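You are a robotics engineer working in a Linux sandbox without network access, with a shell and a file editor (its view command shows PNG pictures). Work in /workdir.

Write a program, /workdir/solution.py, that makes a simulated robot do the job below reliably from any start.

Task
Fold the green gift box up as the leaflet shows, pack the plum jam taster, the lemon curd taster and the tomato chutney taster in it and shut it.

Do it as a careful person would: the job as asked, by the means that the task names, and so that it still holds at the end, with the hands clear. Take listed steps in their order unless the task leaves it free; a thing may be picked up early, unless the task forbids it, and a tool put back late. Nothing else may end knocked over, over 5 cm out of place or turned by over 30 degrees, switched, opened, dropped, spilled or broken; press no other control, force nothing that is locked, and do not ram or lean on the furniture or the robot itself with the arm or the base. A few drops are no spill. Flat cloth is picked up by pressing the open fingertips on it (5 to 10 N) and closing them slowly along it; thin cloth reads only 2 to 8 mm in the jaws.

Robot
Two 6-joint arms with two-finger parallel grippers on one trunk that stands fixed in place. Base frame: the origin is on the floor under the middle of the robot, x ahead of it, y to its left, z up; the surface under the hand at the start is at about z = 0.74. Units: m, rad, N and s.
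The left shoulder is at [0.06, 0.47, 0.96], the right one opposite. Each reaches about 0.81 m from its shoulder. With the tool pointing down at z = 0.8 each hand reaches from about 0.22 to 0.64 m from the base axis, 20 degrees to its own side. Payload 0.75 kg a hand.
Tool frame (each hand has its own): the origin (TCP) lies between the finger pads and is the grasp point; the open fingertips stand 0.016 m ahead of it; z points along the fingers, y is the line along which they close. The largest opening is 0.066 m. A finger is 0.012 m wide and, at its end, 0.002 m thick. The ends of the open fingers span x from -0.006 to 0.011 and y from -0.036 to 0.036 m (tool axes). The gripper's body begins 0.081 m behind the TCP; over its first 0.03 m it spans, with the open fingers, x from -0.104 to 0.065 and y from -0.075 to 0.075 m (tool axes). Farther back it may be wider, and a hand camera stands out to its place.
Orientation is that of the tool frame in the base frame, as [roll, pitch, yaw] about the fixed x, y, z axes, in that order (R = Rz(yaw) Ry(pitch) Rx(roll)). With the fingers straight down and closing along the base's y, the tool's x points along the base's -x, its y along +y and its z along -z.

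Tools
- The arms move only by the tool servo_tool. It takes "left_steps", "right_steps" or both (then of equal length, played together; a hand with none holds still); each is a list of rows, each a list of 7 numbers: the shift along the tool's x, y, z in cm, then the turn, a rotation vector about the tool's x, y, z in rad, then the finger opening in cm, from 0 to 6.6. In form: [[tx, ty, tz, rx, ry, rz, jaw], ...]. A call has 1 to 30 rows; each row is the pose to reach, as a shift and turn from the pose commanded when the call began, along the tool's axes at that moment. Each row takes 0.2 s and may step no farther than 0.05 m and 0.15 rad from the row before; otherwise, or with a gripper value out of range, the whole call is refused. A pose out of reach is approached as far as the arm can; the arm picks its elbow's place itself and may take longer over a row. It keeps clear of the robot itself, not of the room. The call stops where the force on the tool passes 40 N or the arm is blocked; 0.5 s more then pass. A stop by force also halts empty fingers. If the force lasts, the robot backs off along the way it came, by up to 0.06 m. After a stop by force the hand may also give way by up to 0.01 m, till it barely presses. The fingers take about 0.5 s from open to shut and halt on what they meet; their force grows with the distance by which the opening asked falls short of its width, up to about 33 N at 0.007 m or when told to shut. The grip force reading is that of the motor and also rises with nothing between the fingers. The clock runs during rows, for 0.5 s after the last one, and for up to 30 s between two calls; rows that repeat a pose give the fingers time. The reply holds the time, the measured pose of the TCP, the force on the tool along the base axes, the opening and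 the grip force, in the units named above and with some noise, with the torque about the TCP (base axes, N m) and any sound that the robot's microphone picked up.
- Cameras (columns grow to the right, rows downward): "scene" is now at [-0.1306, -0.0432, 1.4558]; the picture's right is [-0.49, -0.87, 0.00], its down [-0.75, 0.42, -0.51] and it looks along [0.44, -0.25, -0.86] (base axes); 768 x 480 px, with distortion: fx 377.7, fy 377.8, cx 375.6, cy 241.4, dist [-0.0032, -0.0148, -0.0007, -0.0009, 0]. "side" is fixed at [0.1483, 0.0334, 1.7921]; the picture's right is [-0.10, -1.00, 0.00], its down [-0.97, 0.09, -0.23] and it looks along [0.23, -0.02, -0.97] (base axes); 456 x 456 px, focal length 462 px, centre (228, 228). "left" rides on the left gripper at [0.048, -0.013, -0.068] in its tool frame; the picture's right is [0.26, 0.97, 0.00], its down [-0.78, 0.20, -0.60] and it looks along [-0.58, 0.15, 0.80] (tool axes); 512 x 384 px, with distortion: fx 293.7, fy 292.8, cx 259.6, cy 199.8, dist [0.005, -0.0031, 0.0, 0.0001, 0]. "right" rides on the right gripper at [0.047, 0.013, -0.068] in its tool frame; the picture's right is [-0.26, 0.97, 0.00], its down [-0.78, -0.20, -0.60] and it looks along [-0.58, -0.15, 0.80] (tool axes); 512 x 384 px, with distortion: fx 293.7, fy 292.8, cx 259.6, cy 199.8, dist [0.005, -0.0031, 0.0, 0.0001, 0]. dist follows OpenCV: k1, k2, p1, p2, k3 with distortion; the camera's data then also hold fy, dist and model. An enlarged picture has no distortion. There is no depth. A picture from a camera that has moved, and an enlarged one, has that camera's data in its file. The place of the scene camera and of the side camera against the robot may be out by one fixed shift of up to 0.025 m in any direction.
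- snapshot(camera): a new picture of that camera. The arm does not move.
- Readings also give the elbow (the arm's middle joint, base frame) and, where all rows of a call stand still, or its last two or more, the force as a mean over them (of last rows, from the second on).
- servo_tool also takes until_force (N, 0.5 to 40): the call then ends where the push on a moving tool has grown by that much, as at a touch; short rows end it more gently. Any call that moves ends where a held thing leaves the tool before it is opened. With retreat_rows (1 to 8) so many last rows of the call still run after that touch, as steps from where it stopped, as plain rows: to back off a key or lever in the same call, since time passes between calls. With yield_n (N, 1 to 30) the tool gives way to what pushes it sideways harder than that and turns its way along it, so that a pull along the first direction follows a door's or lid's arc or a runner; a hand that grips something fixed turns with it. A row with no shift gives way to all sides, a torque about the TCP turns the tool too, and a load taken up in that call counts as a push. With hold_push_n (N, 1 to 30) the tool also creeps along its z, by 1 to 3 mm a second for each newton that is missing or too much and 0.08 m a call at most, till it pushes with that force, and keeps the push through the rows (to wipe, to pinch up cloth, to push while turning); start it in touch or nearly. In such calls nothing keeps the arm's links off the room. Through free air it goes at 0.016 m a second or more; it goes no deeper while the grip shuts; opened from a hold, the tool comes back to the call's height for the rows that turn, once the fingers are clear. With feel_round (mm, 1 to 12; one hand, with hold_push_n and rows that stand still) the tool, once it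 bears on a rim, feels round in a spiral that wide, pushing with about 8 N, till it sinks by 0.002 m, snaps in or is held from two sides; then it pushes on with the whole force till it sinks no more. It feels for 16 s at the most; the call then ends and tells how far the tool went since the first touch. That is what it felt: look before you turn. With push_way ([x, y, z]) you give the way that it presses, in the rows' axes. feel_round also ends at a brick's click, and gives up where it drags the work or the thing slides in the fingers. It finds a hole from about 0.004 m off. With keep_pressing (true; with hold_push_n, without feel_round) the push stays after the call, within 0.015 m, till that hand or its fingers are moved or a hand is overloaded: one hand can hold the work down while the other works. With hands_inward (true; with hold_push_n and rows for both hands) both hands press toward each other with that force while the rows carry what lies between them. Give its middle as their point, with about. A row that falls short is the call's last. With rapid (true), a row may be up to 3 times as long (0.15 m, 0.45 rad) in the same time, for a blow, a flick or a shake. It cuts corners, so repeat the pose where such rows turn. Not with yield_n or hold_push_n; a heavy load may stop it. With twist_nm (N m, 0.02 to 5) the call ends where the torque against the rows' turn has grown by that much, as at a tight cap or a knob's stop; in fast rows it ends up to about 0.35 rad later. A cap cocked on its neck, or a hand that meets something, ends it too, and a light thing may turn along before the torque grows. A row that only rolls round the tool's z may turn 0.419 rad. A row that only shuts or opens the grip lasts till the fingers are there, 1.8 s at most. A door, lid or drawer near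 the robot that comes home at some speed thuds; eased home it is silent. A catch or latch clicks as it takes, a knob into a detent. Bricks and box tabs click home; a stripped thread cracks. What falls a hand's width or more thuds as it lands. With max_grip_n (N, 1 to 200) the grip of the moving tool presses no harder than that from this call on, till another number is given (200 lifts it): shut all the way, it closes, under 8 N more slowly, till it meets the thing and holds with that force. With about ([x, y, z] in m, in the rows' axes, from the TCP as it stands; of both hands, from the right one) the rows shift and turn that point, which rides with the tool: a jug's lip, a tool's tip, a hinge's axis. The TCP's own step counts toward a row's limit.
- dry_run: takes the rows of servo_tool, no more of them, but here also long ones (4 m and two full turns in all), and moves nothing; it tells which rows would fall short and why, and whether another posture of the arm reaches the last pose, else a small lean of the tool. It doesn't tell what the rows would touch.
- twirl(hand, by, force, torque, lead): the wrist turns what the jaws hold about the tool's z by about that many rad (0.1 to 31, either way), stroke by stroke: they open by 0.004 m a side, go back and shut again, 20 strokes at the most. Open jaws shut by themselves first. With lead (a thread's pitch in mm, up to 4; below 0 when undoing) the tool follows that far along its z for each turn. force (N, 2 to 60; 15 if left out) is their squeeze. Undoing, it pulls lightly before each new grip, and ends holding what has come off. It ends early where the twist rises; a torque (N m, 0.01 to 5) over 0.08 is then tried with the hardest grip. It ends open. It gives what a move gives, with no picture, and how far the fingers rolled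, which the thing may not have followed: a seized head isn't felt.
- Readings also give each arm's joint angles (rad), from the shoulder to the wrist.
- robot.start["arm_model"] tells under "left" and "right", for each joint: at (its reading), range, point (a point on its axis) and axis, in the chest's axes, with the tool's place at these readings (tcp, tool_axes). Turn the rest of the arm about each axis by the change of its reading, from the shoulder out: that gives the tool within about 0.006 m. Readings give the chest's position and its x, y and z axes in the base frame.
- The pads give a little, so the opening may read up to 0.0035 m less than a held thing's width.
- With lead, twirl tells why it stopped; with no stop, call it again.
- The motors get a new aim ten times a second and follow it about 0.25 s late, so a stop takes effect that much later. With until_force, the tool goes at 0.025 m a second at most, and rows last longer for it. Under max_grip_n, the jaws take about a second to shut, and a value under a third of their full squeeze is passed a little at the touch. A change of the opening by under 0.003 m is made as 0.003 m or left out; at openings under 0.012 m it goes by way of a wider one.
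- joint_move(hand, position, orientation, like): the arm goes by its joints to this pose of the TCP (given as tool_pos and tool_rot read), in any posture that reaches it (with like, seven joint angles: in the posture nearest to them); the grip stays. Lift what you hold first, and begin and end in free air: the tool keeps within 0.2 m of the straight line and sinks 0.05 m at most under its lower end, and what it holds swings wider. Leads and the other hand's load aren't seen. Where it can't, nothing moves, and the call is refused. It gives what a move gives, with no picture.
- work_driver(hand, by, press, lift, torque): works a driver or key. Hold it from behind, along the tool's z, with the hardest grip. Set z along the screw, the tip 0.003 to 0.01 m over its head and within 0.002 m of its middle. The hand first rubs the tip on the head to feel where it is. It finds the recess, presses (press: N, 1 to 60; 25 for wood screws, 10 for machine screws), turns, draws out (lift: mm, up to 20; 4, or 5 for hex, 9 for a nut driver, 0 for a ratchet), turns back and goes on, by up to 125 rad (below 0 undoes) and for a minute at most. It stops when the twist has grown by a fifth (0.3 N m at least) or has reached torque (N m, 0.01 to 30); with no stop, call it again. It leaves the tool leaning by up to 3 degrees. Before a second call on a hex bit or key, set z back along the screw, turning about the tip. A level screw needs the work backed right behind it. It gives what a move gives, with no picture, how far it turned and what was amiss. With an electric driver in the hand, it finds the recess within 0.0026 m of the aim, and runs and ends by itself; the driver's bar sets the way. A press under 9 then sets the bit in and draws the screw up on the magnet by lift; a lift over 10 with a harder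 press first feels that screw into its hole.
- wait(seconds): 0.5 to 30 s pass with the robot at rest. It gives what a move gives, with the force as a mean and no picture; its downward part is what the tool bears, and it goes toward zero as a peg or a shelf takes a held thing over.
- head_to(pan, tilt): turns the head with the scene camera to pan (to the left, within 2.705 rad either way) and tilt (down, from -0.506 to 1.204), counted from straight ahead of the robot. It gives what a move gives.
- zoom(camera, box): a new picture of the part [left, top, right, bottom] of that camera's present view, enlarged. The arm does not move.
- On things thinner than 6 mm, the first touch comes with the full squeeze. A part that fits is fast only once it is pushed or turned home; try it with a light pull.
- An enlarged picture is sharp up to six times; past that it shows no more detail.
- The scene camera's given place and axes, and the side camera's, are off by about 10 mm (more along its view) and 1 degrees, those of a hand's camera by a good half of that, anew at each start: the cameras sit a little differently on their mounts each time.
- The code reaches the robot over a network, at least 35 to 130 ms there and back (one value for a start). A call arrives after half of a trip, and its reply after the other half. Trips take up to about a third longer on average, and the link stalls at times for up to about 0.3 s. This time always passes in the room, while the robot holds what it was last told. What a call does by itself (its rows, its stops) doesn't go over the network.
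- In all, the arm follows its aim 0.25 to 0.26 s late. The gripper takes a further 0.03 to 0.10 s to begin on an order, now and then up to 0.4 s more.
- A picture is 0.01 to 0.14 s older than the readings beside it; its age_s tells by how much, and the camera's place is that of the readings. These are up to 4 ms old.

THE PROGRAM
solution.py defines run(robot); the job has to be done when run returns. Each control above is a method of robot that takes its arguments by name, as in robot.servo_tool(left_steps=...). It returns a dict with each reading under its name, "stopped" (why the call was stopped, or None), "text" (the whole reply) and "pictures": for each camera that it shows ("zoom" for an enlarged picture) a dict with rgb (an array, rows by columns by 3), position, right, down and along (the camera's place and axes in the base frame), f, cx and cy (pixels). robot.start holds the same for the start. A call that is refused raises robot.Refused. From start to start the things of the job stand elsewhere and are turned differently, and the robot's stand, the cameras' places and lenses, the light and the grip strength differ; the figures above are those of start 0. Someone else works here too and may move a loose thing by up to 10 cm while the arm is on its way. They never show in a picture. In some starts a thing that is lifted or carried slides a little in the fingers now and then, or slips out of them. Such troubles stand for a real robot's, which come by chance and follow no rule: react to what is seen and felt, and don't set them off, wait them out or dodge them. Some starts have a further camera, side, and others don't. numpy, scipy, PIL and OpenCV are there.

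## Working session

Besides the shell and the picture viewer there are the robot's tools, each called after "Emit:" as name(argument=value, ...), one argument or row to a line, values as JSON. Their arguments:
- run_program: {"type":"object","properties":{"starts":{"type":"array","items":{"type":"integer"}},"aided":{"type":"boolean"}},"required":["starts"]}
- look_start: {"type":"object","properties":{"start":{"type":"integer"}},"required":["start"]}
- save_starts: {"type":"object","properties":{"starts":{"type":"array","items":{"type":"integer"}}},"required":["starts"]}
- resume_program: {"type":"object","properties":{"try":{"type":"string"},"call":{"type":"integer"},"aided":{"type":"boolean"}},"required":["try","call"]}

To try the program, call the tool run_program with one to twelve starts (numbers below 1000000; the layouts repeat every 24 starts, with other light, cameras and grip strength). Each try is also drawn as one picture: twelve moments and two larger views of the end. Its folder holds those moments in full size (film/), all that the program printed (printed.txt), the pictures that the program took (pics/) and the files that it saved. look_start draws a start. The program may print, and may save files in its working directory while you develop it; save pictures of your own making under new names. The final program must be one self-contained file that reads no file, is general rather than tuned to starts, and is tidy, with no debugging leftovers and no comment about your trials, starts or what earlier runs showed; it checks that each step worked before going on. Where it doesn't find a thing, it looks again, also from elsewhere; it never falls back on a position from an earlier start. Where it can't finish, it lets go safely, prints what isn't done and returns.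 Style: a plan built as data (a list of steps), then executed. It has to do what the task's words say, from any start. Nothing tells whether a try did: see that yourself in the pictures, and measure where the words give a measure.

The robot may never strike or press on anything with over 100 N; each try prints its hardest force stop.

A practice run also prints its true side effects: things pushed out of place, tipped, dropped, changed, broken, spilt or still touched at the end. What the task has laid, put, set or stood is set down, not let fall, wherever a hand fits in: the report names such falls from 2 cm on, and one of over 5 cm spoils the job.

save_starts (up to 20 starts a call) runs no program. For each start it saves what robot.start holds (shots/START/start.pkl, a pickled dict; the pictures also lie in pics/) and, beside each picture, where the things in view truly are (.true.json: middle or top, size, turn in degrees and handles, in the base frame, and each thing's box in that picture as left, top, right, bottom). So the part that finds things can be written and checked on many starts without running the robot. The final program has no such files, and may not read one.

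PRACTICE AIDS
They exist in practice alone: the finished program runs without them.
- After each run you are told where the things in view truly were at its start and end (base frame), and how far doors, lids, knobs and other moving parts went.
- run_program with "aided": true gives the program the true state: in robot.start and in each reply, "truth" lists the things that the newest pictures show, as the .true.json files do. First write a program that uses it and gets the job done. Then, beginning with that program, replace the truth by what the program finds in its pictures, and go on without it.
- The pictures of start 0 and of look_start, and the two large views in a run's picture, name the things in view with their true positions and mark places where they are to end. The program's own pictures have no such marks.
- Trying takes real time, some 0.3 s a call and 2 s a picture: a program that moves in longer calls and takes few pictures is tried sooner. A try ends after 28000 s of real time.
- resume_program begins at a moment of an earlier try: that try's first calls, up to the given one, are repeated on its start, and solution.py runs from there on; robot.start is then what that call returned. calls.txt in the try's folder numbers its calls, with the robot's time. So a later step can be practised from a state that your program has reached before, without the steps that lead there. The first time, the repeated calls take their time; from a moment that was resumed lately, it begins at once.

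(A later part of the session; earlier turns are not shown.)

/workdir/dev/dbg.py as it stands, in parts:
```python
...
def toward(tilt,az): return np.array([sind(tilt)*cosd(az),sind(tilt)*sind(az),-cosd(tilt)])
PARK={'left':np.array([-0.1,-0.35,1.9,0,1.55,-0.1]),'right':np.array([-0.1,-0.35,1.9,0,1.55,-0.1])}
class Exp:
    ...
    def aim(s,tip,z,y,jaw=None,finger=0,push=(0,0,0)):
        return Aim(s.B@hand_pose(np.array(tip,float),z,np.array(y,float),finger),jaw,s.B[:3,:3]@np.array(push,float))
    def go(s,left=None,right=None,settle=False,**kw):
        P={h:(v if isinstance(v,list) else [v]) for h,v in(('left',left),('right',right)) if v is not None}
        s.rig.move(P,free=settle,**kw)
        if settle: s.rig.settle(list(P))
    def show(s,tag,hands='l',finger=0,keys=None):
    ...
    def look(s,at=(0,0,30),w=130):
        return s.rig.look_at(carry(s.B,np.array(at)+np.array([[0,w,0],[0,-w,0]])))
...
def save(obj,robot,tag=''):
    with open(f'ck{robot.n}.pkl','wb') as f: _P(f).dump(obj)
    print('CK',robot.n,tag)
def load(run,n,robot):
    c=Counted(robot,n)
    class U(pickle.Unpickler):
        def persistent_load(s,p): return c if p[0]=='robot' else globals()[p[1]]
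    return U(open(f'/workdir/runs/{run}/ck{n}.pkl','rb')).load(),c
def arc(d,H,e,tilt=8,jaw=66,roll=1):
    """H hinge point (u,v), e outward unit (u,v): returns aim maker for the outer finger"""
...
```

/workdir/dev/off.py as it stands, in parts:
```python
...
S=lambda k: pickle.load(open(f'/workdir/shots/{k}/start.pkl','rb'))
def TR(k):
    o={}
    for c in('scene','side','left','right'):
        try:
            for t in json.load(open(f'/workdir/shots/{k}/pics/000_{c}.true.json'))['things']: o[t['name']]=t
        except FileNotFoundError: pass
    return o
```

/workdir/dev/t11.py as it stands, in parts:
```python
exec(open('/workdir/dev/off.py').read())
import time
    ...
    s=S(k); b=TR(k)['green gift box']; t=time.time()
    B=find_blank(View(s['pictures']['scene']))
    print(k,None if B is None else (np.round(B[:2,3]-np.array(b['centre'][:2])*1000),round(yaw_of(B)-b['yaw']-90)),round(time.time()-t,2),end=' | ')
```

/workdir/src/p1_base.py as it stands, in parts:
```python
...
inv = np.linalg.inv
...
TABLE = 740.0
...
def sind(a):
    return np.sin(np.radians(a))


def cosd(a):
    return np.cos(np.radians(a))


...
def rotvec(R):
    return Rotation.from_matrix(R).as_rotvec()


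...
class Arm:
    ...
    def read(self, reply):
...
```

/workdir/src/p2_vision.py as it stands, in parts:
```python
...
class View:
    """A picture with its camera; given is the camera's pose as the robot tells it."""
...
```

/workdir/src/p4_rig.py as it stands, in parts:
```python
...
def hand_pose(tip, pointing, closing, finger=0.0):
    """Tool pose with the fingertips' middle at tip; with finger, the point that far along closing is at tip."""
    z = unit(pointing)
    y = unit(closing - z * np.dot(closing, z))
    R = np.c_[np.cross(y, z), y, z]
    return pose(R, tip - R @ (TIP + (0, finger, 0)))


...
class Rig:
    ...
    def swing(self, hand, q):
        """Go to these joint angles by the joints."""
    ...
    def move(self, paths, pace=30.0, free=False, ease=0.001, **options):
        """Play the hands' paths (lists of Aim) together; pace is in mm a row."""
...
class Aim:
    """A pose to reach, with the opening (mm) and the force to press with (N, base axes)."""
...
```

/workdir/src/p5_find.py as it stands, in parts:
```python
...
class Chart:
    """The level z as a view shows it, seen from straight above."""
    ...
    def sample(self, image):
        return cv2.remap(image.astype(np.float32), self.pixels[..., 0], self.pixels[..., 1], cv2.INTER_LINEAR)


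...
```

```bash
cd /workdir && cat dev/dbg.py dev/build.sh dev/e14.py
```

```text
import pickle
np.set_printoptions(linewidth=200, suppress=True, precision=1)
def short(n): return ''.join(w[0] for w in n.split()[3:])
def truth_box(reply):
    b=[t for t in reply['truth'] if t['name']=='green gift box'][0]
    return flat_pose(b['centre'][0]*1000,b['centre'][1]*1000,b['yaw']+90),b
def truth_angles(reply,keys=None):
    o={short(t['name']):round(t['now'],1) for t in reply.get('truth',[]) if 'now' in t}
    return ' '.join(f'{k}={v}' for k,v in sorted(o.items()) if (keys is None and abs(v)>=0.5) or (keys and k in keys))
def toward(tilt,az): return np.array([sind(tilt)*cosd(az),sind(tilt)*sind(az),-cosd(tilt)])
PARK={'left':np.array([-0.1,-0.35,1.9,0,1.55,-0.1]),'right':np.array([-0.1,-0.35,1.9,0,1.55,-0.1])}
class Exp:
    def __init__(s,robot,cal=True):
        s.rig=Rig(robot); s.robot=robot; s.B=truth_box(robot.start)[0]; s.log=[]
    def calibrate(s):
        rig=s.rig
        rig.turn_head(carry(s.B,(30,0,0)))
        views={h:[] for h in HANDS}
        for h in HANDS: rig.swing(h,PARK[h])
        for h,sg in(('left',1),('right',-1)):
            arm=rig.arms[h]
            for tip,tilt,az,roll,jaw in [((-90,60,150),0,0,0,66),((-60,90,110),30,-90,40,66),((-60,110,110),40,-90,-30,66),((20,110,130),20,-120,80,66),((-90,40,120),15,-90,-30,40)]:
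                T=s.B@hand_pose(np.array(tip)*(1,sg,1),toward(tilt,az*sg),np.array([0,1.,0]))@pose(spin([0,0,np.radians(roll*sg)]))
                rig.move({h:[Aim(T,jaw)]},pace=38,free=True)
                views[h].append(rig.look(h))
            rig.swing(h,PARK[h])
            arm.mount=fit_mount(views[h])
            for v in views[h]:
                _,v.rim=fit_blank(v,inv(v.read_pose@arm.mount)@s.B)
        B,res=calibrate(list(rig.arms.values()),views,s.B)
        print('cal',res,[len(v.rim[0]) for h in HANDS for v in views[h]],(inv(s.B)@B)[:3,3],yaw_of(B)-yaw_of(s.B))
        s.B=B
        for a in rig.arms.values(): a.read(rig.reply); a.goal=a.true_pose(a.want)
        v=rig.look_at(carry(B,BLANK_RIM[0])); T,_=fit_blank(v,inv(v.pose)@B); rig.scene_error=inv(v.given)@B@inv(T)
        rig.scene.pose=rig.scene.given@rig.scene_error
        pickle.dump(dict(B=B,se=rig.scene_error,arms={h:(a.offset,a.droop,a.mount,a.learnt) for h,a in rig.arms.items()}),open('cal.pkl','wb'))
    def aim(s,tip,z,y,jaw=None,finger=0,push=(0,0,0)):
        return Aim(s.B@hand_pose(np.array(tip,float),z,np.array(y,float),finger),jaw,s.B[:3,:3]@np.array(push,float))
    def go(s,left=None,right=None,settle=False,**kw):
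        P={h:(v if isinstance(v,list) else [v]) for h,v in(('left',left),('right',right)) if v is not None}
        s.rig.move(P,free=settle,**kw)
        if settle: s.rig.settle(list(P))
    def show(s,tag,hands='l',finger=0,keys=None):
        out=tag
        for h in HANDS:
            a=s.rig.arms[h]
            if h[0] in hands:
                out+=f" {h[0]} goal{np.round(tip_of(inv(s.B)@a.goal,finger)).astype(int)} at{tip_of(inv(s.B)@a.pose,finger)} F{np.round(s.B[:3,:3].T@a.force).astype(int)}"
                s.log.append(dict(tag=tag,h=h,q=a.q,aim=a.aim,want=a.want,slip=a.slip,push=a.push,F=a.force,M=s.rig.reply[h+'_ft_torque']))
        T,b=truth_box(s.rig.reply)
        print(out,'| box',np.round(carry(inv(s.B),np.array(b['centre'])*1000)).astype(int),round(yaw_of(T)-yaw_of(s.B)),b['tilt'],truth_angles(s.rig.reply,keys))
    def look(s,at=(0,0,30),w=130):
        return s.rig.look_at(carry(s.B,np.array(at)+np.array([[0,w,0],[0,-w,0]])))
class Counted:
    def __init__(s,robot,n=0): s.__dict__.update(robot=robot,n=n)
    def __getattr__(s,k):
        v=getattr(s.robot,k)
        if k in('start','Refused'): return v
        def f(**kw):
            s.n+=1
            return v(**kw)
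        return f
import sys, io
class _P(pickle.Pickler):
    def persistent_id(s,o):
        if isinstance(o,Counted): return ('robot',)
        if isinstance(o,type) and globals().get(o.__name__) is o: return ('cls',o.__name__)
        return None
def save(obj,robot,tag=''):
    with open(f'ck{robot.n}.pkl','wb') as f: _P(f).dump(obj)
    print('CK',robot.n,tag)
def load(run,n,robot):
    c=Counted(robot,n)
    class U(pickle.Unpickler):
        def persistent_load(s,p): return c if p[0]=='robot' else globals()[p[1]]
    return U(open(f'/workdir/runs/{run}/ck{n}.pkl','rb')).load(),c
def arc(d,H,e,tilt=8,jaw=66,roll=1):
    """H hinge point (u,v), e outward unit (u,v): returns aim maker for the outer finger"""
    e=np.array([*e,0.]); up=np.array([0,0,1.]); H=np.array([*H,1.5])
    def L(r,al,f=0,fz=0,h=0,dz=0,tilt=tilt,side=0,jaw=jaw,fin=1):
        dd=e*cosd(al)+up*sind(al); n=up*cosd(al)-e*sind(al)
        z=-e*sind(tilt)-up*cosd(tilt)
        if side: z=spin(e*np.radians(side))@z
        return d.aim(H+r*dd+(h-1.5)*n+dz*up,z,roll*e,jaw,fin*roll*jaw/2,push=-f*dd-fz*up)
    return L
def hook(d,hand,L,R,top=60,F=6,sh=None):
    go=lambda p,**k: d.go(**{hand:p},**k)
    sh=sh or (lambda t:None)
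    go([L(R+6,0,h=80),L(R+6,0,h=10)],settle=True)
    go(L(R+6,0),pace=3); sh('land')
    go([L(R,0,h=0.5),L(R,0,4,h=0.5)],pace=2,ease=0.004)
    go([L(R,0,4,6),L(R,0,F,6)],pace=3); sh('seat')
    go([L(R,al,F) for al in(6,12,20,30,40,50,60) if al<=top],pace=5,ease=0.005); sh('up')
def relocate(d,guess=None,quiet=False):
    rig=d.rig; B=d.B if guess is None else guess
    view=rig.look_at(carry(B,BLANK_RIM[0])*1.0)
    points,along,outward=BLANK_RIM
    x=np.zeros(3); C=inv(view.pose)
    at_=lambda x: C@B@twist([x[0],x[1],0,0,0,x[2]])
    for reach in(30,20,12,8,5,3,3):
        M=at_(x); at,normal=view.normals(carry(M,points),along@M[:3,:3].T,outward@M[:3,:3].T)
        found,score=find_edges(view.green,at,normal,reach,card_to_wood); g=score>1
        res=lambda x: np.sum((view.pixels(carry(at_(x),points[g]))-found[g])*normal[g],1)
        x,_=solve_robust(res,x,np.array([15,15,0.05]),max(0.7,reach/3))
    d.B=B@twist([x[0],x[1],0,0,0,x[2]])
    T=truth_box(rig.reply)[0]
    if not quiet: print('box',d.B[:2,3],round(yaw_of(d.B),1),'truth',T[:2,3],round(yaw_of(T)),'n',int(np.sum(np.abs(res(x))<1.2)))
def drag(d,to,hand='left',at=(0,40),P=22):
    A=lambda B,z,f=0: Aim(B@hand_pose(np.array([*at,z]),(0,0,-1),np.array([-1.,0,0])),66,(0,0,-f))
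    g=lambda p,**k: d.go(**{hand:p},**k)
    g([A(d.B,130),A(d.B,10)],settle=True)
    g([A(d.B,3),A(d.B,3,P)],pace=5); 
    g([A(B,3,P) for B in to],pace=12); d.show('dragged',hand[0])
    g([A(to[-1],3),A(to[-1],12),A(to[-1],130)],pace=20)
    d.B=to[-1]
def park(d,hand): d.rig.move({hand:[Aim(d.rig.arms[hand].true_pose(PARK[hand]*[-6 if hand=='right' else 1,1,1,1,1,1]*[0,1,1,1,1,0]),66)]},pace=38)
def pinch_hook(d,hand,H,e,R,u1,roll=1,top=45,P=20,F=9,t0=2.4):
    e=np.array([*e,0.]); up=np.array([0,0,1.]); H=np.array([*H,0.])
    g=lambda p,**k: d.go(**{hand:p},**k)
    def A(al,h=0,f=0,jaw=66):
        t=t0-al
        z=-e*sind(t)-up*cosd(t)
        a=d.aim(H+(u1-66)*e+(3+h)*up,z,roll*e,jaw,-roll*33,push=(0,0,-f))
        return a
    sh=lambda t: (d.show(t,hand[0],roll*d.rig.arms[hand].width/2),print('   w',round(d.rig.arms[hand].width,1),d.rig.reply[hand+'_gripper_force']))
    g([A(0,90),A(0,7)],settle=True)
    g([A(0,0),A(0,0,P)],pace=3); sh('press')
    g([A(0,0,P,0)],max_grip_n=F); sh('shut')
    for al in(10,25,top):
        g([A(al,0,P,0)],pace=6); sh(f'roll{al}')
    return A
def turn2(d,to,P=16):
    def A(B,sg,z,f=0):
        tilt=10 if sg>0 else 28
        return Aim(B@hand_pose(np.array([20,sg*135,z]),toward(tilt,-90*sg),np.array([-sg*1.,0,0])),50,(0,0,-f))
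    both=lambda L,**k: d.go(left=[A(B,1,z,f) for B,z,f in L],right=[A(B,-1,z,f) for B,z,f in L],**k)
    B=d.B
    both([(B,140,0),(B,12,0)],settle=True)
    both([(B,4,0),(B,4,P)]+[(blend(B,to,t),4,P) for t in(.25,.5,.75,1)],pace=6)
    both([(to,4,0),(to,15,0),(to,140,0)],pace=20)
def away(d,*hands):
    for h in hands or HANDS: d.rig.swing(h,PARK[h])
def pin(d,at=(0,-60),hand='right',tilt=30,P=20,jaw=60):
    sg=1 if hand=='left' else -1
    A=lambda z,f=0: d.aim((*at,z),toward(tilt,-90*sg),(-sg,0,0),jaw,push=(0,0,-f))
    d.go(**{hand:[A(140),A(12)]},settle=True); d.go(**{hand:[A(4.5),A(4,P)]},pace=4); d.show('pin',hand[0])
    return A
def hook(d,hand,L,R,top=60,F=8,sh=None,gap=5):
    go=lambda p,**k: d.go(**{hand:p},**k)
    sh=sh or (lambda t:None)
    go([L(R+gap,0,h=100),L(R+gap,0,h=8)],settle=True)
    go(L(R+gap,0),pace=3); sh('land')
    go([L(R,0,h=0.3),L(R,0,1,9),L(R,0,1,9),L(R,0,F,9)],pace=2,ease=0.004); sh('seat')
    for part in((6,12,20),(30,40),(50,60)):
        go([L(R,al,F) for al in part if al<=top],pace=5,ease=0.005); sh('up')
def pinch_hook(d,hand,H,e,u1,roll=1,top=45,P=24,F=12,t0=3.5,pace=8,steps=None,look=False):
    e=np.array([*e,0.]); up=np.array([0,0,1.]); H=np.array([*H,0.])
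    g=lambda p,**k: d.go(**{hand:p},**k)
    def A(al,h=0,f=0,jaw=66):
        t=t0-al
        z=-e*sind(t)-up*cosd(t)
        return d.aim(H+(u1-65)*e+(3+h)*up,z,roll*e,jaw,-roll*32.5,push=(0,0,-f))
    def sh(t):
        a=d.rig.arms[hand]; T=inv(d.B)@a.pose
        print(t,'f1',tip_of(T,roll*a.width/2),'f2',tip_of(T,-roll*a.width/2),'w',round(a.width,1),d.rig.reply[hand+'_gripper_force'],np.round(d.B[:3,:3].T@a.force),truth_angles(d.rig.reply))
    g([A(0,90),A(0,7)],settle=True)
    g([A(0,0),A(0,0,P)],pace=3); sh('press')
    g([A(0,0,P,0)],max_grip_n=F); sh('shut')
    for al in steps or (top,):
        g([A(al,0,P,0)],pace=pace); sh(f'roll{al}')
    if look: d.look(H+30*e+20*up,60)
    g([A(top,0,P,66)],max_grip_n=200); sh('open')
    g([A(top,0),A(top,12),A(top/2,70),A(0,120)]); sh('off')
#!/bin/bash
cd /workdir; cat src/p[1-8]*.py dev/dbg.py dev/$1 > solution.py; python3 -c "import solution"
def run(robot):
    d,robot=load('021_start0',47,robot)
    pin(d,(25,-68),P=24,tilt=33,jaw=50); save(d,robot,'pinned')
    L=arc(d,(-56.5,25),(-1,0),tilt=6)
    sh=lambda t: d.show(t,'l',33)
    hook(d,'left',L,63.5,F=7,sh=sh)
    d.go(left=[L(63.5,55),L(72,40),L(72,20),L(72,0,h=6)],pace=10); sh('off')
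    P=lambda a: L(64,a,dz=-12) if a<70 else L(52,a)
    for rng in((30,45,60),(75,90),(105,120),(135,150),(165,),(175,),(165,),(150,),(135,),(120,),(105,90,75,60)):
        d.go(left=[P(a) for a in rng],pace=8); sh(str(rng[-1]))
    d.go(left=L(64,60,dz=90)); save(d,robot,'front'); d.look((0,0,30),240)
```

```bash
cd /workdir && cat src/p5_find.py dev/off.py dev/mont.py dev/util.py; ls runs; ls runs/023_start0; cat runs/023_start0/printed.txt; cat runs/023_start0/calls.txt | tail -30
```

```text
# ---------------------------------------------------------------- finding things

class Chart:
    """The level z as a view shows it, seen from straight above."""

    def __init__(self, view, z, low, high, step):
        self.low, self.step = np.array(low, float), step
        x, y = np.meshgrid(np.arange(low[0], high[0], step), np.arange(low[1], high[1], step))
        self.points = np.stack([x, y, np.full_like(x, z)], -1)
        self.pixels = view.project(self.points).astype(np.float32)

    def sample(self, image):
        return cv2.remap(image.astype(np.float32), self.pixels[..., 0], self.pixels[..., 1], cv2.INTER_LINEAR)


def find_blank(view):
    """Rough pose of the flat blank, or None."""
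    chart = Chart(view, TABLE + CARD, (-200, -650), (1000, 850), 5.0)
    lit = view.bright > 50
    evidence = chart.sample(1.0 * (lit & (view.green > 0.03)) - (lit & (view.green < -0.045)))
    half, best = 64, (0, None)
    for yaw in np.arange(-180, 180, 3.0):
        shape = np.zeros((2 * half + 1, 2 * half + 1), np.uint8)
        for panel in PANELS.values():
            corners = panel.outline @ flat_pose(0, 0, yaw)[:2, :2].T / chart.step + half
            cv2.fillPoly(shape, [np.int32(16 * corners)], 1, shift=4)
        pattern = 2.0 * shape - cv2.dilate(shape, np.ones((9, 9), np.uint8))
        _, score, _, corner = cv2.minMaxLoc(cv2.matchTemplate(evidence, pattern.astype(np.float32), cv2.TM_CCORR))
        if score / shape.sum() > best[0]:
            best = score / shape.sum(), flat_pose(*(chart.low + chart.step * (np.array(corner) + half)), yaw)
    return best[1] if best[0] > 0.5 else None
import pickle,json,sys
exec(''.join(open(f'/workdir/src/{f}').read() for f in sorted(__import__('os').listdir('/workdir/src')) if f[0]=='p' and f[1] in '12345678'))
exec(open('/workdir/dev/dbg.py').read())
S=lambda k: pickle.load(open(f'/workdir/shots/{k}/start.pkl','rb'))
def TR(k):
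    o={}
    for c in('scene','side','left','right'):
        try:
            for t in json.load(open(f'/workdir/shots/{k}/pics/000_{c}.true.json'))['things']: o[t['name']]=t
        except FileNotFoundError: pass
    return o
import sys
from PIL import Image, ImageDraw
import numpy as np
def mont(out, files, cols=2, w=None):
    ims=[Image.open(f).convert('RGB') for f in files]
    if w: ims=[i.resize((w,int(i.height*w/i.width)),Image.LANCZOS) for i in ims]
    W=max(i.width for i in ims); H=max(i.height for i in ims)
    rows=(len(ims)+cols-1)//cols
    M=Image.new('RGB',(W*cols,H*rows))
    for k,(i,f) in enumerate(zip(ims,files)):
        M.paste(i,((k%cols)*W,(k//cols)*H))
        d=ImageDraw.Draw(M); d.rectangle([(k%cols)*W,(k//cols)*H,(k%cols)*W+7*len(f.split('/')[-1]),(k//cols)*H+12],fill='black'); d.text(((k%cols)*W+2,(k//cols)*H),f.split('/')[-1],fill='yellow')
    M.save(out)
if __name__=='__main__':
    mont(sys.argv[1],sys.argv[4:],int(sys.argv[2]),int(sys.argv[3]) or None)
import json, numpy as np, cv2
from PIL import Image
from scipy.spatial.transform import Rotation as Rot
def load(path):
    p=json.load(open(path.replace('.png','.json')))
    for k in ('position','right','down','along','dist'):
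        if k in p: p[k]=np.array(p[k],float)
    p['rgb']=np.array(Image.open(path).convert('RGB')); return p
def proj(p,X):
    d=np.asarray(X,float)-p['position']; z=d@p['along']; x=(d@p['right'])/z; y=(d@p['down'])/z
    if 'dist' in p:
        k1,k2,p1,p2,k3=p['dist']; r2=x*x+y*y; g=1+k1*r2+k2*r2*r2
        x,y=x*g+2*p1*x*y+p2*(r2+2*x*x), y*g+p1*(r2+2*y*y)+2*p2*x*y
    return np.stack([p['cx']+p['f']*x,p['cy']+p.get('fy',p['f'])*y],-1)
def rectify(p,o,ex,ey,xr,yr,s=4,grid=10):
    xs=np.arange(xr[0],xr[1],1/s); ys=np.arange(yr[1],yr[0],-1/s)
    X=np.asarray(o)+(xs[None,:,None]*np.asarray(ex)+ys[:,None,None]*np.asarray(ey))/1000
    u=proj(p,X).astype(np.float32)
    im=cv2.remap(p['rgb'],u[...,0],u[...,1],cv2.INTER_CUBIC)
    if grid:
        ov=im.copy()
        for x in range(int(np.ceil(xr[0]/grid))*grid,int(xr[1]),grid):
            c=int((x-xr[0])*s); cv2.line(ov,(c,0),(c,im.shape[0]),(255,255,255) if x else (255,0,0),1)
        for y in range(int(np.ceil(yr[0]/grid))*grid,int(yr[1]),grid):
            c=int((yr[1]-y)*s); cv2.line(ov,(0,c),(im.shape[1],c),(255,255,255) if y else (255,0,0),1)
        im=cv2.addWeighted(im,0.75,ov,0.25,0)
        for x in range(int(np.ceil(xr[0]/grid/2))*grid*2,int(xr[1]),grid*2): cv2.putText(im,str(x),(int((x-xr[0])*s)-8,12),0,0.35,(255,255,0))
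        for y in range(int(np.ceil(yr[0]/grid/2))*grid*2,int(yr[1]),grid*2): cv2.putText(im,str(y),(2,int((yr[1]-y)*s)+4),0,0.35,(255,255,0))
    return im
003_start17
004_start17
005_start17
006_start2
007_start2
008_start0
008_start23
009_start0
010_start0
011_start0
012_start0
013_start0
014_start0
015_start0
016_start0
017_start0
018_start0
019_start0
020_start0
021_start0
022_start0
023_start0
calls.txt
ck52.pkl
ck74.pkl
film
film.png
pics
printed.txt
solution.py
pin r goal[ 25 -68   4] at[ 24.3 -67.9   6.5] F[ 2  7 24] | box [ 0 -1  1] 0 0 
CK 52 pinned
land l goal[-125   25    0] at[-126.    26.7   10.1] F[-1  0  2] | box [ 0 -1  1] 0 0 
seat l goal[-120   25    0] at[-111.7   29.3   10.4] F[-2  2  2] | box [ 0 -1  1] 0 0 
up l goal[-117   25   22] at[-103.7   24.2   37.7] F[ 0  0 -3] | box [ 0 -1  1] 0 0 
up l goal[-106   25   41] at[-96.6  26.   55.1] F[-1  0 -1] | box [ 0 -1  1] 0 0 
up l goal[-90  25  56] at[-85.5  26.9  69. ] F[ 0  0 -2] | box [ 0 -1  1] 0 0 
off l goal[-129   25    6] at[-129.5   23.5   21.3] F[1 0 1] | box [ 0 -1  1] 0 0 
60 l goal[-90  25  44] at[-90.1  23.1  61. ] F[ 0  0 -2] | box [ 0 -1  1] 0 0 
90 l goal[-58  25  53] at[-59.1  24.5  67.2] F[-2  3  1] | box [ 0 -1  1] 0 0 
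120 l goal[-32  25  47] at[-32.1  23.5  61.1] F[-2  2  1] | box [ 0 -1  1] 0 0 
150 l goal[-12  25  29] at[-10.5  23.1  42.9] F[-3  1  1] | box [ 0 -1  1] 0 0 
165 l goal[-7 25 16] at[-5.8 24.  29.6] F[-3  1  1] | box [ 0 -1  1] 0 0 
175 l goal[-5 25  8] at[-5.2 23.6 21.1] F[-2  2  1] | box [ 0 -1  1] 0 0 
165 l goal[-7 25 16] at[-7.9 21.7 33.2] F[ 2 -2 -2] | box [ 0 -1  1] 0 0 
150 l goal[-12  25  29] at[-12.9  23.1  46. ] F[ 2 -1 -2] | box [ 0 -1  1] 0 0 
135 l goal[-21  25  39] at[-22.4  21.9  56. ] F[ 4 -3 -2] | box [ 0 -1  1] 0 0 
120 l goal[-32  25  47] at[-34.2  20.8  64.6] F[ 3 -1 -1] | box [ 0 -1  1] 0 0 
60 l goal[-90  25  44] at[-89.4  20.2  60.5] F[ 2 -3 -2] | box [ 0 -1  1] 0 0 
CK 74 front
46 84.5 s snapshot
47 84.7 s zoom
48 90.8 s servo_tool
49 91.6 s servo_tool
50 92.3 s servo_tool
51 93.1 s servo_tool
52 94.9 s servo_tool
53 99.5 s servo_tool
54 100.3 s servo_tool
55 101.1 s servo_tool
56 101.8 s servo_tool
57 102.8 s servo_tool
58 104.8 s servo_tool
59 106.6 s servo_tool
60 108.4 s servo_tool
61 110.4 s servo_tool
62 112.8 s servo_tool
63 115.2 s servo_tool
64 116.7 s servo_tool
65 118.1 s servo_tool
66 119.5 s servo_tool
67 120.5 s servo_tool
68 121.4 s servo_tool
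69 122.4 s servo_tool
70 123.6 s servo_tool
71 124.5 s servo_tool
72 125.5 s servo_tool
73 127.9 s servo_tool
74 129.3 s servo_tool
75 129.5 s zoom
```

View /workdir/start0/pics/000_scene.png

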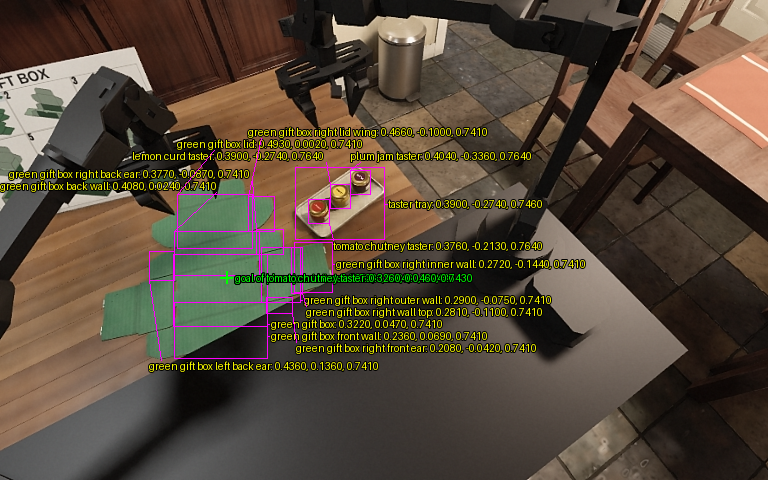

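```bash
cd /workdir && cat > dev/t12.py <<'E'
exec(open('/workdir/dev/off.py').read())
names=set()
for k in range(24):
    t=TR(k); names|={n for n in t if 'gift box' not in n}
print(names)
for k in range(24):
    t=TR(k); b=t['green gift box']
    print(k,np.round(np.array(b['centre'][:2])*1000),b['yaw']+90,[(n,np.round(np.array(v.get('centre',v.get('top')))[:2]*1000),v.get('yaw')) for n,v in t.items() if 'gift' not in n and 'taster' not in n.split()[-1]])
# top-down charts
ims=[]
for k in range(24):
    s=S(k); v=View(s['pictures']['scene'])
    c=Chart(v,TABLE,(100,-450),(850,750),3.0)
    im=np.uint8(c.sample(v.rgb)).transpose(1,0,2)[::-1,::-1].copy()
    for x in(300,400,500,600,700): cv2.line(im,(0,int((850-x)/3)),(8,int((850-x)/3)),(255,255,0))
    for y in(-200,0,200,400): cv2.line(im,(int((750-y)/3),0),(int((750-y)/3),8),(255,255,0) if y else (255,0,0))
    cv2.putText(im,str(k),(370,20),0,0.6,(255,255,0),2)
    ims.append(im)
cv2.imwrite('pics/charts.png',np.vstack([np.hstack(ims[i*4:i*4+4]) for i in range(6)])[...,::-1])
E
python3 dev/t12.py
```

```text
{'tomato chutney taster', 'lemon curd taster', 'plum jam taster', 'taster tray'}
0 [322.  47.] -15.0 [('taster tray', array([ 390., -274.]), 13.0)]
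1 [363. 147.] 32.0 []
2 [369.  -8.] -30.0 [('taster tray', array([ 341., -323.]), 73.0)]
3 [287.  39.] 11.0 []
4 [352. 186.] 6.0 [('taster tray', array([ 420., -236.]), -140.0)]
5 [329. 187.] 24.0 []
6 [403. 189.] 28.0 []
7 [297. 111.] 10.0 [('taster tray', array([ 392., -228.]), 160.0)]
8 [367.  19.] -38.0 [('taster tray', array([ 357., -322.]), -131.0)]
9 [268. 207.] -14.0 [('taster tray', array([ 398., -225.]), -89.0)]
10 [320. 215.] 29.0 [('taster tray', array([ 287., -143.]), -23.0)]
11 [306. 100.] 33.0 [('taster tray', array([ 405., -233.]), 82.0)]
12 [297. 208.] -6.0 [('taster tray', array([ 300., -177.]), 77.0)]
13 [348. 190.] -16.0 [('taster tray', array([ 318., -158.]), -61.0)]
14 [360. 194.] -19.0 [('taster tray', array([ 440., -187.]), -128.0)]
15 [275.  -5.] -26.0 []
16 [287. 163.] -10.0 []
17 [381. 233.] -2.0 [('taster tray', array([ 476., -147.]), 13.0)]
18 [302.  93.] 13.0 [('taster tray', array([ 337., -302.]), -102.0)]
19 [388. 267.] 22.0 []
20 [320. 133.] 18.0 [('taster tray', array([ 347., -274.]), 71.0)]
21 [374. 273.] -16.0 [('taster tray', array([ 423., -145.]), 3.0)]
22 [342. 209.] 6.0 [('taster tray', array([ 393., -226.]), 102.0)]
23 [353.  77.] 16.0 []
```

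View /workdir/pics/charts.png

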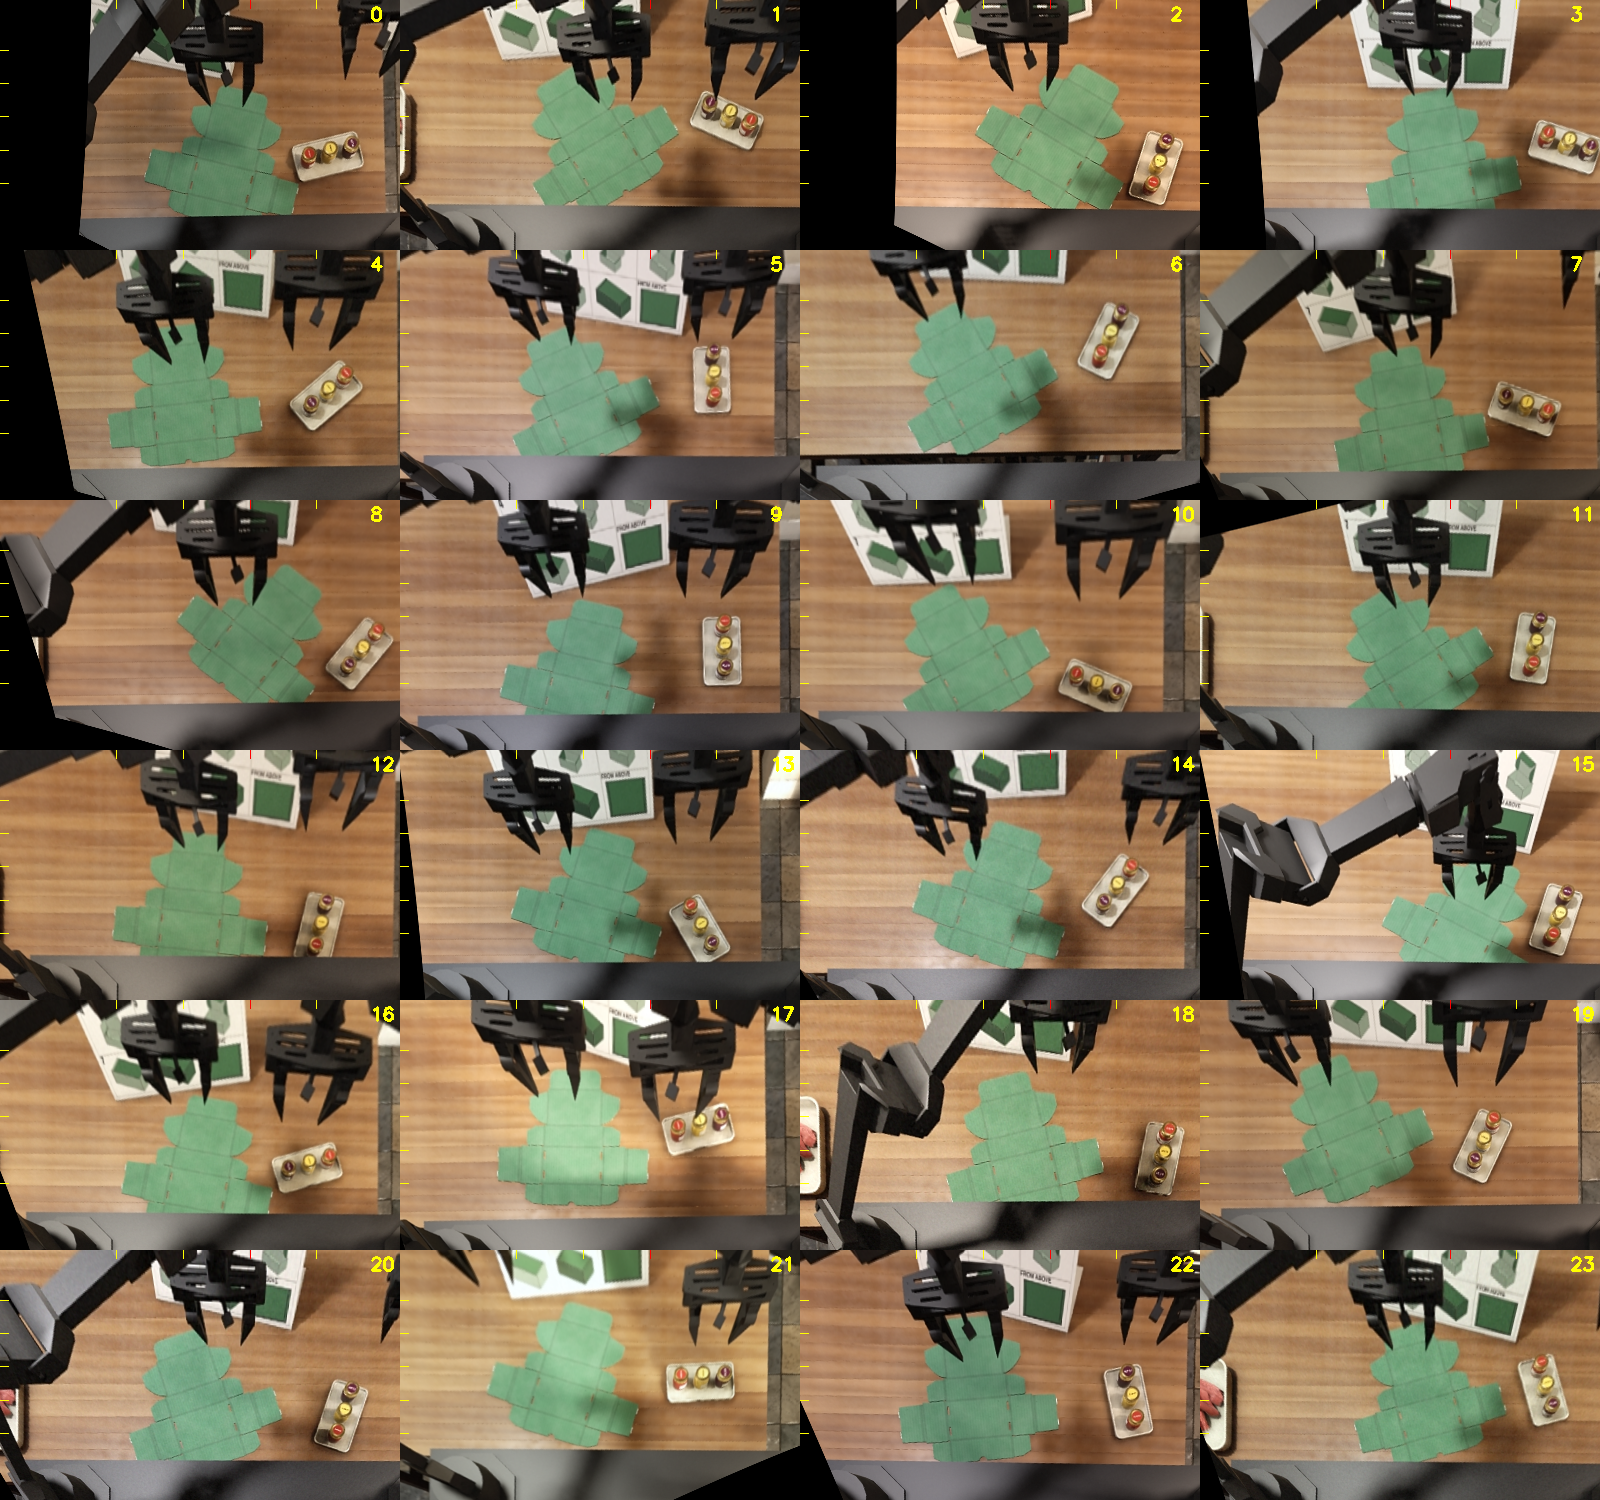

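```bash
cd /workdir && cat > dev/e15.py <<'E'
def dry(d,hand,Ts,jaw=66):
    arm=d.rig.arms[hand]; o=inv(arm.commanded); rows=[]
    for T in Ts:
        s=o@T; rows.append([*(s[:3,3]/10),*rotvec(s[:3,:3]),jaw/10])
    return d.robot.dry_run(**{hand+'_steps':rows})
def run(robot):
    d,robot=load('021_start0',47,robot)
    for name,z,y,fin in(('hook6',toward(6,0),(-1,0,0),33),('hook6r',toward(6,0),(1,0,0),-33),('vert_v',toward(0,0),(0,1,0),0),('vert_vr',toward(0,0),(0,-1,0),0)):
        d.rig.move({'left':[Aim(hand_pose(np.array([330,240,900.]),z,np.array(y,float),fin),66)]},pace=38)
        xs=np.arange(300,200,-5)
        r=dry(d,'left',[hand_pose(np.array([x,240,745.]),z,np.array(y,float),fin) for x in xs])
        print(name,list(r.keys())[:8],r['text'][:700])
        d.rig.swing('left',PARK['left'])
E
dev/build.sh e15.py
```

```text
(no output)
```

Emit:
resume_program(
  try="021_start0",
  call=47,
  aided=true,
)

```text
start 0: the program crashed; ended at 101 s after 9 calls; force stops 0; side effects: none; picture: runs/024_start0/film.png
truly, at the start (base frame, m): green gift box middle [0.322, 0.047, 0.741], turned -105.0 degrees; plum jam taster middle [0.404, -0.336, 0.764], turned 13.0 degrees; green gift box inside top [0.326, 0.046, 0.743], turned -105.0 degrees; lemon curd taster middle [0.39, -0.274, 0.764], turned 13.0 degrees; tomato chutney taster middle [0.376, -0.213, 0.764], turned 13.0 degrees; green gift box back wall middle [0.408, 0.024, 0.741], turned to -0.0 degrees (shut 90.0, open 0.0); green gift box right back ear middle [0.377, -0.087, 0.741], turned to 0.0 degrees (shut 90.0, open 0.0); green gift box right outer wall middle [0.29, -0.075, 0.741], turned to -0.0 degrees (shut 90.0, open 0.0); taster tray middle [0.39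, -0.274, 0.746], turned 13.0 degrees; green gift box right wall top middle [0.281, -0.11, 0.741], turned to 0.0 degrees (shut 90.0, open 0.0); green gift box front wall middle [0.236, 0.069, 0.741], turned to 0.0 degrees (shut 90.0, open 0.0); green gift box lid middle [0.493, 0.002, 0.741], turned to -0.0 degrees (shut 90.0, open 0.0); green gift box right front ear middle [0.208, -0.042, 0.741], turned to -0.0 degrees (shut 90.0, open 0.0); green gift box right lid wing middle [0.466, -0.1, 0.741], turned to 0.0 degrees (shut 90.0, open 0.0); green gift box right inner wall middle [0.272, -0.144, 0.741], turned to 0.0 degrees (shut 90.0, open 0.0); green gift box left back ear middle [0.436, 0.136, 0.741], turned to 0.0 degrees (shut 90.0, open 0.0)
truly, at the end (base frame, m): green gift box middle [0.342, 0.214, 0.742], turned -92.0 degrees; plum jam taster middle [0.404, -0.336, 0.764], turned 13.0 degrees; green gift box inside top [0.346, 0.214, 0.743], turned -92.0 degrees; lemon curd taster middle [0.39, -0.274, 0.764], turned 13.0 degrees; tomato chutney taster middle [0.376, -0.213, 0.764], turned 13.0 degrees; green gift box left inner wall middle [0.348, 0.411, 0.742], turned to 0.0 degrees (shut 90.0, open 0.0); green gift box left wall top middle [0.347, 0.376, 0.742], turned to 0.2 degrees (shut 90.0, open 0.0); green gift box left outer wall middle [0.346, 0.34, 0.742], turned to -0.0 degrees (shut 90.0, open 0.0); green gift box left front ear middle [0.258, 0.331, 0.742], turned to 0.0 degrees (shut 90.0, open 0.0); green gift box left back ear middle [0.433, 0.326, 0.742], turned to 0.0 degrees (shut 90.0, open 0.0); taster tray middle [0.39, -0.274, 0.746], turned 13.0 degrees; green gift box left lid wing middle [0.522, 0.315, 0.742], turned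 to 0.0 degrees (shut 90.0, open 0.0); green gift box front wall middle [0.253, 0.216, 0.742], turned to 0.0 degrees (shut 90.0, open 0.0); green gift box back wall middle [0.431, 0.211, 0.742], turned to -0.0 degrees (shut 90.0, open 0.0)
truly, parts that move: green gift box back wall turns from 90 (shut) to 0 (open) degrees: -0 at the start, -0 to -0 on the way, -0 at the end; green gift box right back ear turns from 90 (shut) to 0 (open) degrees: 0 at the start, 0 to 0.1 on the way, 0.1 at the end; green gift box right outer wall turns from 90 (shut) to 0 (open) degrees: -0 at the start, -0 to -0 on the way, -0 at the end; green gift box right wall top turns from 90 (shut) to 0 (open) degrees: 0 at the start, 0 to 0.3 on the way, 0.3 at the end; green gift box front wall turns from 90 (shut) to 0 (open) degrees: 0 at the start, 0 to 0 on the way, 0 at the end; green gift box lid turns from 90 (shut) to 0 (open) degrees: -0 at the start, -0 to -0 on the way, 0 at the end; green gift box right front ear turns from 90 (shut) to 0 (open) degrees: -0 at the start, -0 to -0 on the way, 0 at the end; green gift box right lid wing turns from 90 (shut) to 0 (open) degrees: 0 at the start, 0 to 0 on the way, 0 at the end
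hook6 ['stopped', 'text', 'left hand would fall short', 'truth', 'pictures'] left hand would fall short: row 16, 17, 18, 19, 20 (row 16: the arm would meet the robot's body; short by 0.004 m and 0.0 rad; no clear posture reaches the last pose from here; it does with the tool turned by [-0.192, 0.192, -0.017] rad about the base axes)
hook6r ['stopped', 'text', 'left hand would fall short', 'truth', 'pictures'] left hand would fall short: row 16, 17, 18, 19, 20 (row 16: the arm would meet the robot's body; short by 0.004 m and 0.0 rad; no clear posture reaches the last pose from here; it does with the tool turned by [0.0, 0.262, 0.0] rad about the base axes)
vert_v ['stopped', 'text', 'left hand would fall short', 'truth', 'pictures'] left hand would fall short: row 16, 17, 18, 19, 20 (row 16: the arm would meet the robot's body; short by 0.006 m and 0.0 rad; no clear posture reaches the last pose from here; it does with the tool turned by [-0.192, 0.192, 0.0] rad about the base axes)
Traceback (most recent call last):
  File "solution.py", line 802, in run
    d.rig.move({'left':[Aim(hand_pose(np.array([330,240,900.]),z,np.array(y,float),fin),66)]},pace=38)
    ~~~~~~~~~~^^^^^^^^^^^^^^^^^^^^^^^^^^^^^^^^^^^^^^^^^^^^^^^^^^^^^^^^^^^^^^^^^^^^^^^^^^^^^^^^^^^^^^^^
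  File "solution.py", line 544, in move
    rows = self.plan_rows(paths, pace)
  File "solution.py", line 537, in plan_rows
    raise Failed(f"the {hand} hand can't get to {np.round(tip_of(T))}")
<run_path>.Failed: the left hand can't get to [328. 294. 931.]
```

```bash
cd /workdir && cat >> dev/dbg.py <<'E'
def pin(d,at=(0,-60),hand='right',tilt=30,P=20,jaw=60,az=90,high=140):
    sg=1 if hand=='left' else -1
    z=toward(tilt,-az*sg); y=np.cross(z,(0,0,1.))*-1
    A=lambda h,f=0: d.aim((*at,h),z,y,jaw,push=(0,0,-f))
    d.go(**{hand:[A(high),A(16)]},settle=True); d.go(**{hand:[A(3+5*sind(tilt)),A(3+5*sind(tilt),P)]},pace=4); d.show('pin',hand[0])
    return A
def unpin(d,A,hand='right',high=140):
    d.go(**{hand:[A(6),A(20),A(high)]},pace=20)
def sweep(d,r,al,v,tilt=50,h=0,jaw=0,az=-90):
    dd=np.array([cosd(al),0,sind(al)]); n=np.array([-sind(al),0,cosd(al)])
    z=toward(tilt,az)
    return d.aim(np.array([56.5,v,1.5])+r*dd-(h+1.5)*n,z,-np.cross(z,(0,0,1.)),jaw)
E
cat > dev/e16.py <<'E'
def run(robot):
    d,robot=load('021_start0',47,robot)
    A=pin(d,(-20,-45),P=27,tilt=36,jaw=60,az=80); d.A=None; save(d,robot,'pinned')
    L=arc(d,(56.5,106),(1,0),tilt=8,roll=-1)
    sh=lambda t: d.show(t,'l',-33)
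    R=61.8; F=6
    d.go(left=[L(R+4,0,h=100),L(R+4,0,h=8)],settle=True); sh('above')
    d.go(left=L(R+4,0),pace=3); sh('land')
    d.go(left=[L(R,0,h=0.3),L(R,0,1,9),L(R,0,1,9),L(R,0,F,9)],pace=2,ease=0.004); sh('seat')
    for part in((6,12,20),(28,36)):
        d.go(left=[L(R,al,F) for al in part],pace=5,ease=0.005); sh('up')
    d.go(left=[L(R,34),L(R+4,30,h=8),L(R+4,20,dz=90)],pace=10); sh('off')
    save(d,robot,'hooked'); d.look((80,0,30),200)
    sh=lambda t: d.show(t,'l')
    d.go(left=[sweep(d,90,7,175,h=-100),sweep(d,90,9,165,h=7)],settle=True); sh('beside')
    d.go(left=[sweep(d,90,9,115,h=7)],pace=10); sh('in')
    for al,v,t in((20,95,54),(35,80,58),(50,72,60),(70,72,60),(90,72,60),(105,72,60)):
        d.go(left=[sweep(d,88,al,v,t,h=5)],pace=8); sh(f's{al}')
        if al in(35,105): d.look((60,0,80),200)
    d.go(left=[sweep(d,88,80,72,60,h=5),sweep(d,88,55,72,60,h=5),sweep(d,88,40,90,60,h=5),sweep(d,88,40,170,60,h=5)],pace=12); sh('off')
    save(d,robot,'raised')
E
dev/build.sh e16.py; python3 - <<'E'
exec(open('/workdir/dev/off.py').read())
print(toward(30,90), -np.cross(toward(30,90),(0,0,1.)), hand_pose(np.zeros(3),toward(30,90),-np.cross(toward(30,90),(0,0,1.)))[:3,:3])
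E
```

```text
[ 0.   0.5 -0.9] [-0.5  0.  -0. ] [[-0.  -1.   0. ]
 [-0.9  0.   0.5]
 [-0.5  0.  -0.9]]
```

Emit:
resume_program(
  try="021_start0",
  call=47,
  aided=true,
)

```text
start 0: the program crashed; ended at 109 s after 12 calls; force stops 0; side effects: gift is still touched; picture: runs/025_start0/film.png
truly, at the start (base frame, m): green gift box middle [0.322, 0.047, 0.741], turned -105.0 degrees; plum jam taster middle [0.404, -0.336, 0.764], turned 13.0 degrees; green gift box inside top [0.326, 0.046, 0.743], turned -105.0 degrees; lemon curd taster middle [0.39, -0.274, 0.764], turned 13.0 degrees; tomato chutney taster middle [0.376, -0.213, 0.764], turned 13.0 degrees; green gift box back wall middle [0.408, 0.024, 0.741], turned to -0.0 degrees (shut 90.0, open 0.0); green gift box right back ear middle [0.377, -0.087, 0.741], turned to 0.0 degrees (shut 90.0, open 0.0); green gift box right outer wall middle [0.29, -0.075, 0.741], turned to -0.0 degrees (shut 90.0, open 0.0); taster tray middle [0.39, -0.274, 0.746], turned 13.0 degrees; green gift box right wall top middle [0.281, -0.11, 0.741], turned to 0.0 degrees (shut 90.0, open 0.0); green gift box front wall middle [0.236, 0.069, 0.741], turned to 0.0 degrees (shut 90.0, open 0.0); green gift box lid middle [0.493, 0.002, 0.741], turned to -0.0 degrees (shut 90.0, open 0.0); green gift box right front ear middle [0.208, -0.042, 0.741], turned to -0.0 degrees (shut 90.0, open 0.0); green gift box right lid wing middle [0.466, -0.1, 0.741], turned to 0.0 degrees (shut 90.0, open 0.0); green gift box right inner wall middle [0.272, -0.144, 0.741], turned to 0.0 degrees (shut 90.0, open 0.0); green gift box left back ear middle [0.436, 0.136, 0.741], turned to 0.0 degrees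 (shut 90.0, open 0.0)
truly, at the end (base frame, m): green gift box middle [0.338, 0.214, 0.742], turned -89.0 degrees; plum jam taster middle [0.404, -0.336, 0.764], turned 13.0 degrees; green gift box inside top [0.342, 0.214, 0.743], turned -89.0 degrees; lemon curd taster middle [0.39, -0.274, 0.764], turned 13.0 degrees; tomato chutney taster middle [0.376, -0.213, 0.764], turned 13.0 degrees; green gift box right outer wall middle [0.339, 0.088, 0.742], turned to 0.0 degrees (shut 90.0, open 0.0); green gift box front wall middle [0.249, 0.213, 0.742], turned to 0.0 degrees (shut 90.0, open 0.0); green gift box right front ear middle [0.252, 0.098, 0.742], turned to 0.0 degrees (shut 90.0, open 0.0); green gift box right wall top middle [0.34, 0.052, 0.742], turned to 0.3 degrees (shut 90.0, open 0.0); green gift box back wall middle [0.427, 0.215, 0.741], turned to -0.0 degrees (shut 90.0, open 0.0); green gift box right back ear middle [0.427, 0.1, 0.742], turned to 0.1 degrees (shut 90.0, open 0.0); green gift box left back ear middle [0.424, 0.33, 0.742], turned to 0.9 degrees (shut 90.0, open 0.0); green gift box right inner wall middle [0.34, 0.017, 0.742], turned to 0.0 degrees (shut 90.0, open 0.0); green gift box left lid wing middle [0.513, 0.322, 0.742], turned to 0.0 degrees (shut 90.0, open 0.0); green gift box left outer wall middle [0.336, 0.34, 0.742], turned to 0.0 degrees (shut 90.0, open 0.0); green gift box left wall top middle [0.336, 0.376, 0.742], turned to 0.2 degrees (shut 90.0, open 0.0)
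truly, parts that move: green gift box back wall turns from 90 (shut) to 0 (open) degrees: -0 at the start, -0 to -0 on the way, -0 at the end; green gift box right back ear turns from 90 (shut) to 0 (open) degrees: 0 at the start, 0 to 0.1 on the way, 0.1 at the end; green gift box right outer wall turns from 90 (shut) to 0 (open) degrees: -0 at the start, -0 to -0 on the way, 0 at the end; green gift box right wall top turns from 90 (shut) to 0 (open) degrees: 0 at the start, 0 to 0.3 on the way, 0.3 at the end; green gift box front wall turns from 90 (shut) to 0 (open) degrees: 0 at the start, 0 to 0 on the way, 0 at the end; green gift box lid turns from 90 (shut) to 0 (open) degrees: -0 at the start, -0 to -0 on the way, 0 at the end; green gift box right front ear turns from 90 (shut) to 0 (open) degrees: -0 at the start, -0 to -0 on the way, 0 at the end; green gift box right lid wing turns from 90 (shut) to 0 (open) degrees: 0 at the start, 0 to 0 on the way, 0 at the end
pin r goal[-20 -45   6] at[-21.3 -44.6   7. ] F[ 1  6 22] | box [0 0 1] 0 0 
CK 50 pinned
above l goal[122 106   8] at[122.  106.2   7.2] F[-3  0  1] | box [0 0 1] 0 0 
land l goal[122 106   0] at[122.8 106.    0.6] F[-2  2  2] | box [ 0 -1  1] 0 0 
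seat l goal[118 106   0] at[118.4 106.7   0.4] F[11  0  6] | box [-1 -1  1] 1 0 
up l goal[115 106  21] at[ 99.7 100.   13.4] F[ 3  0 -2] | box [-4  0  2] 3 0 lbe=0.9
up l goal[107 106  37] at[ 94.1 101.8  29.6] F[ 4 -1 -3] | box [-4  0  2] 3 0 lbe=0.9
off l goal[119 106 113] at[119.9 105.9 112.6] F[-1 -1 -2] | box [-4  0  2] 3 0 lbe=0.9
CK 58 hooked
Traceback (most recent call last):
  File "solution.py", line 820, in run
    d.go(left=[sweep(d,90,7,175,h=-100),sweep(d,90,9,165,h=7)],settle=True); sh('beside')
    ~~~~^^^^^^^^^^^^^^^^^^^^^^^^^^^^^^^^^^^^^^^^^^^^^^^^^^^^^^^^^^^^^^^^^^^
  File "solution.py", line 661, in go
    s.rig.move(P,free=settle,**kw)
    ~~~~~~~~~~^^^^^^^^^^^^^^^^^^^^
  File "solution.py", line 544, in move
    rows = self.plan_rows(paths, pace)
  File "solution.py", line 537, in plan_rows
    raise Failed(f"the {hand} hand can't get to {np.round(tip_of(T))}")
<run_path>.Failed: the left hand can't get to [455. 353. 854.]
```

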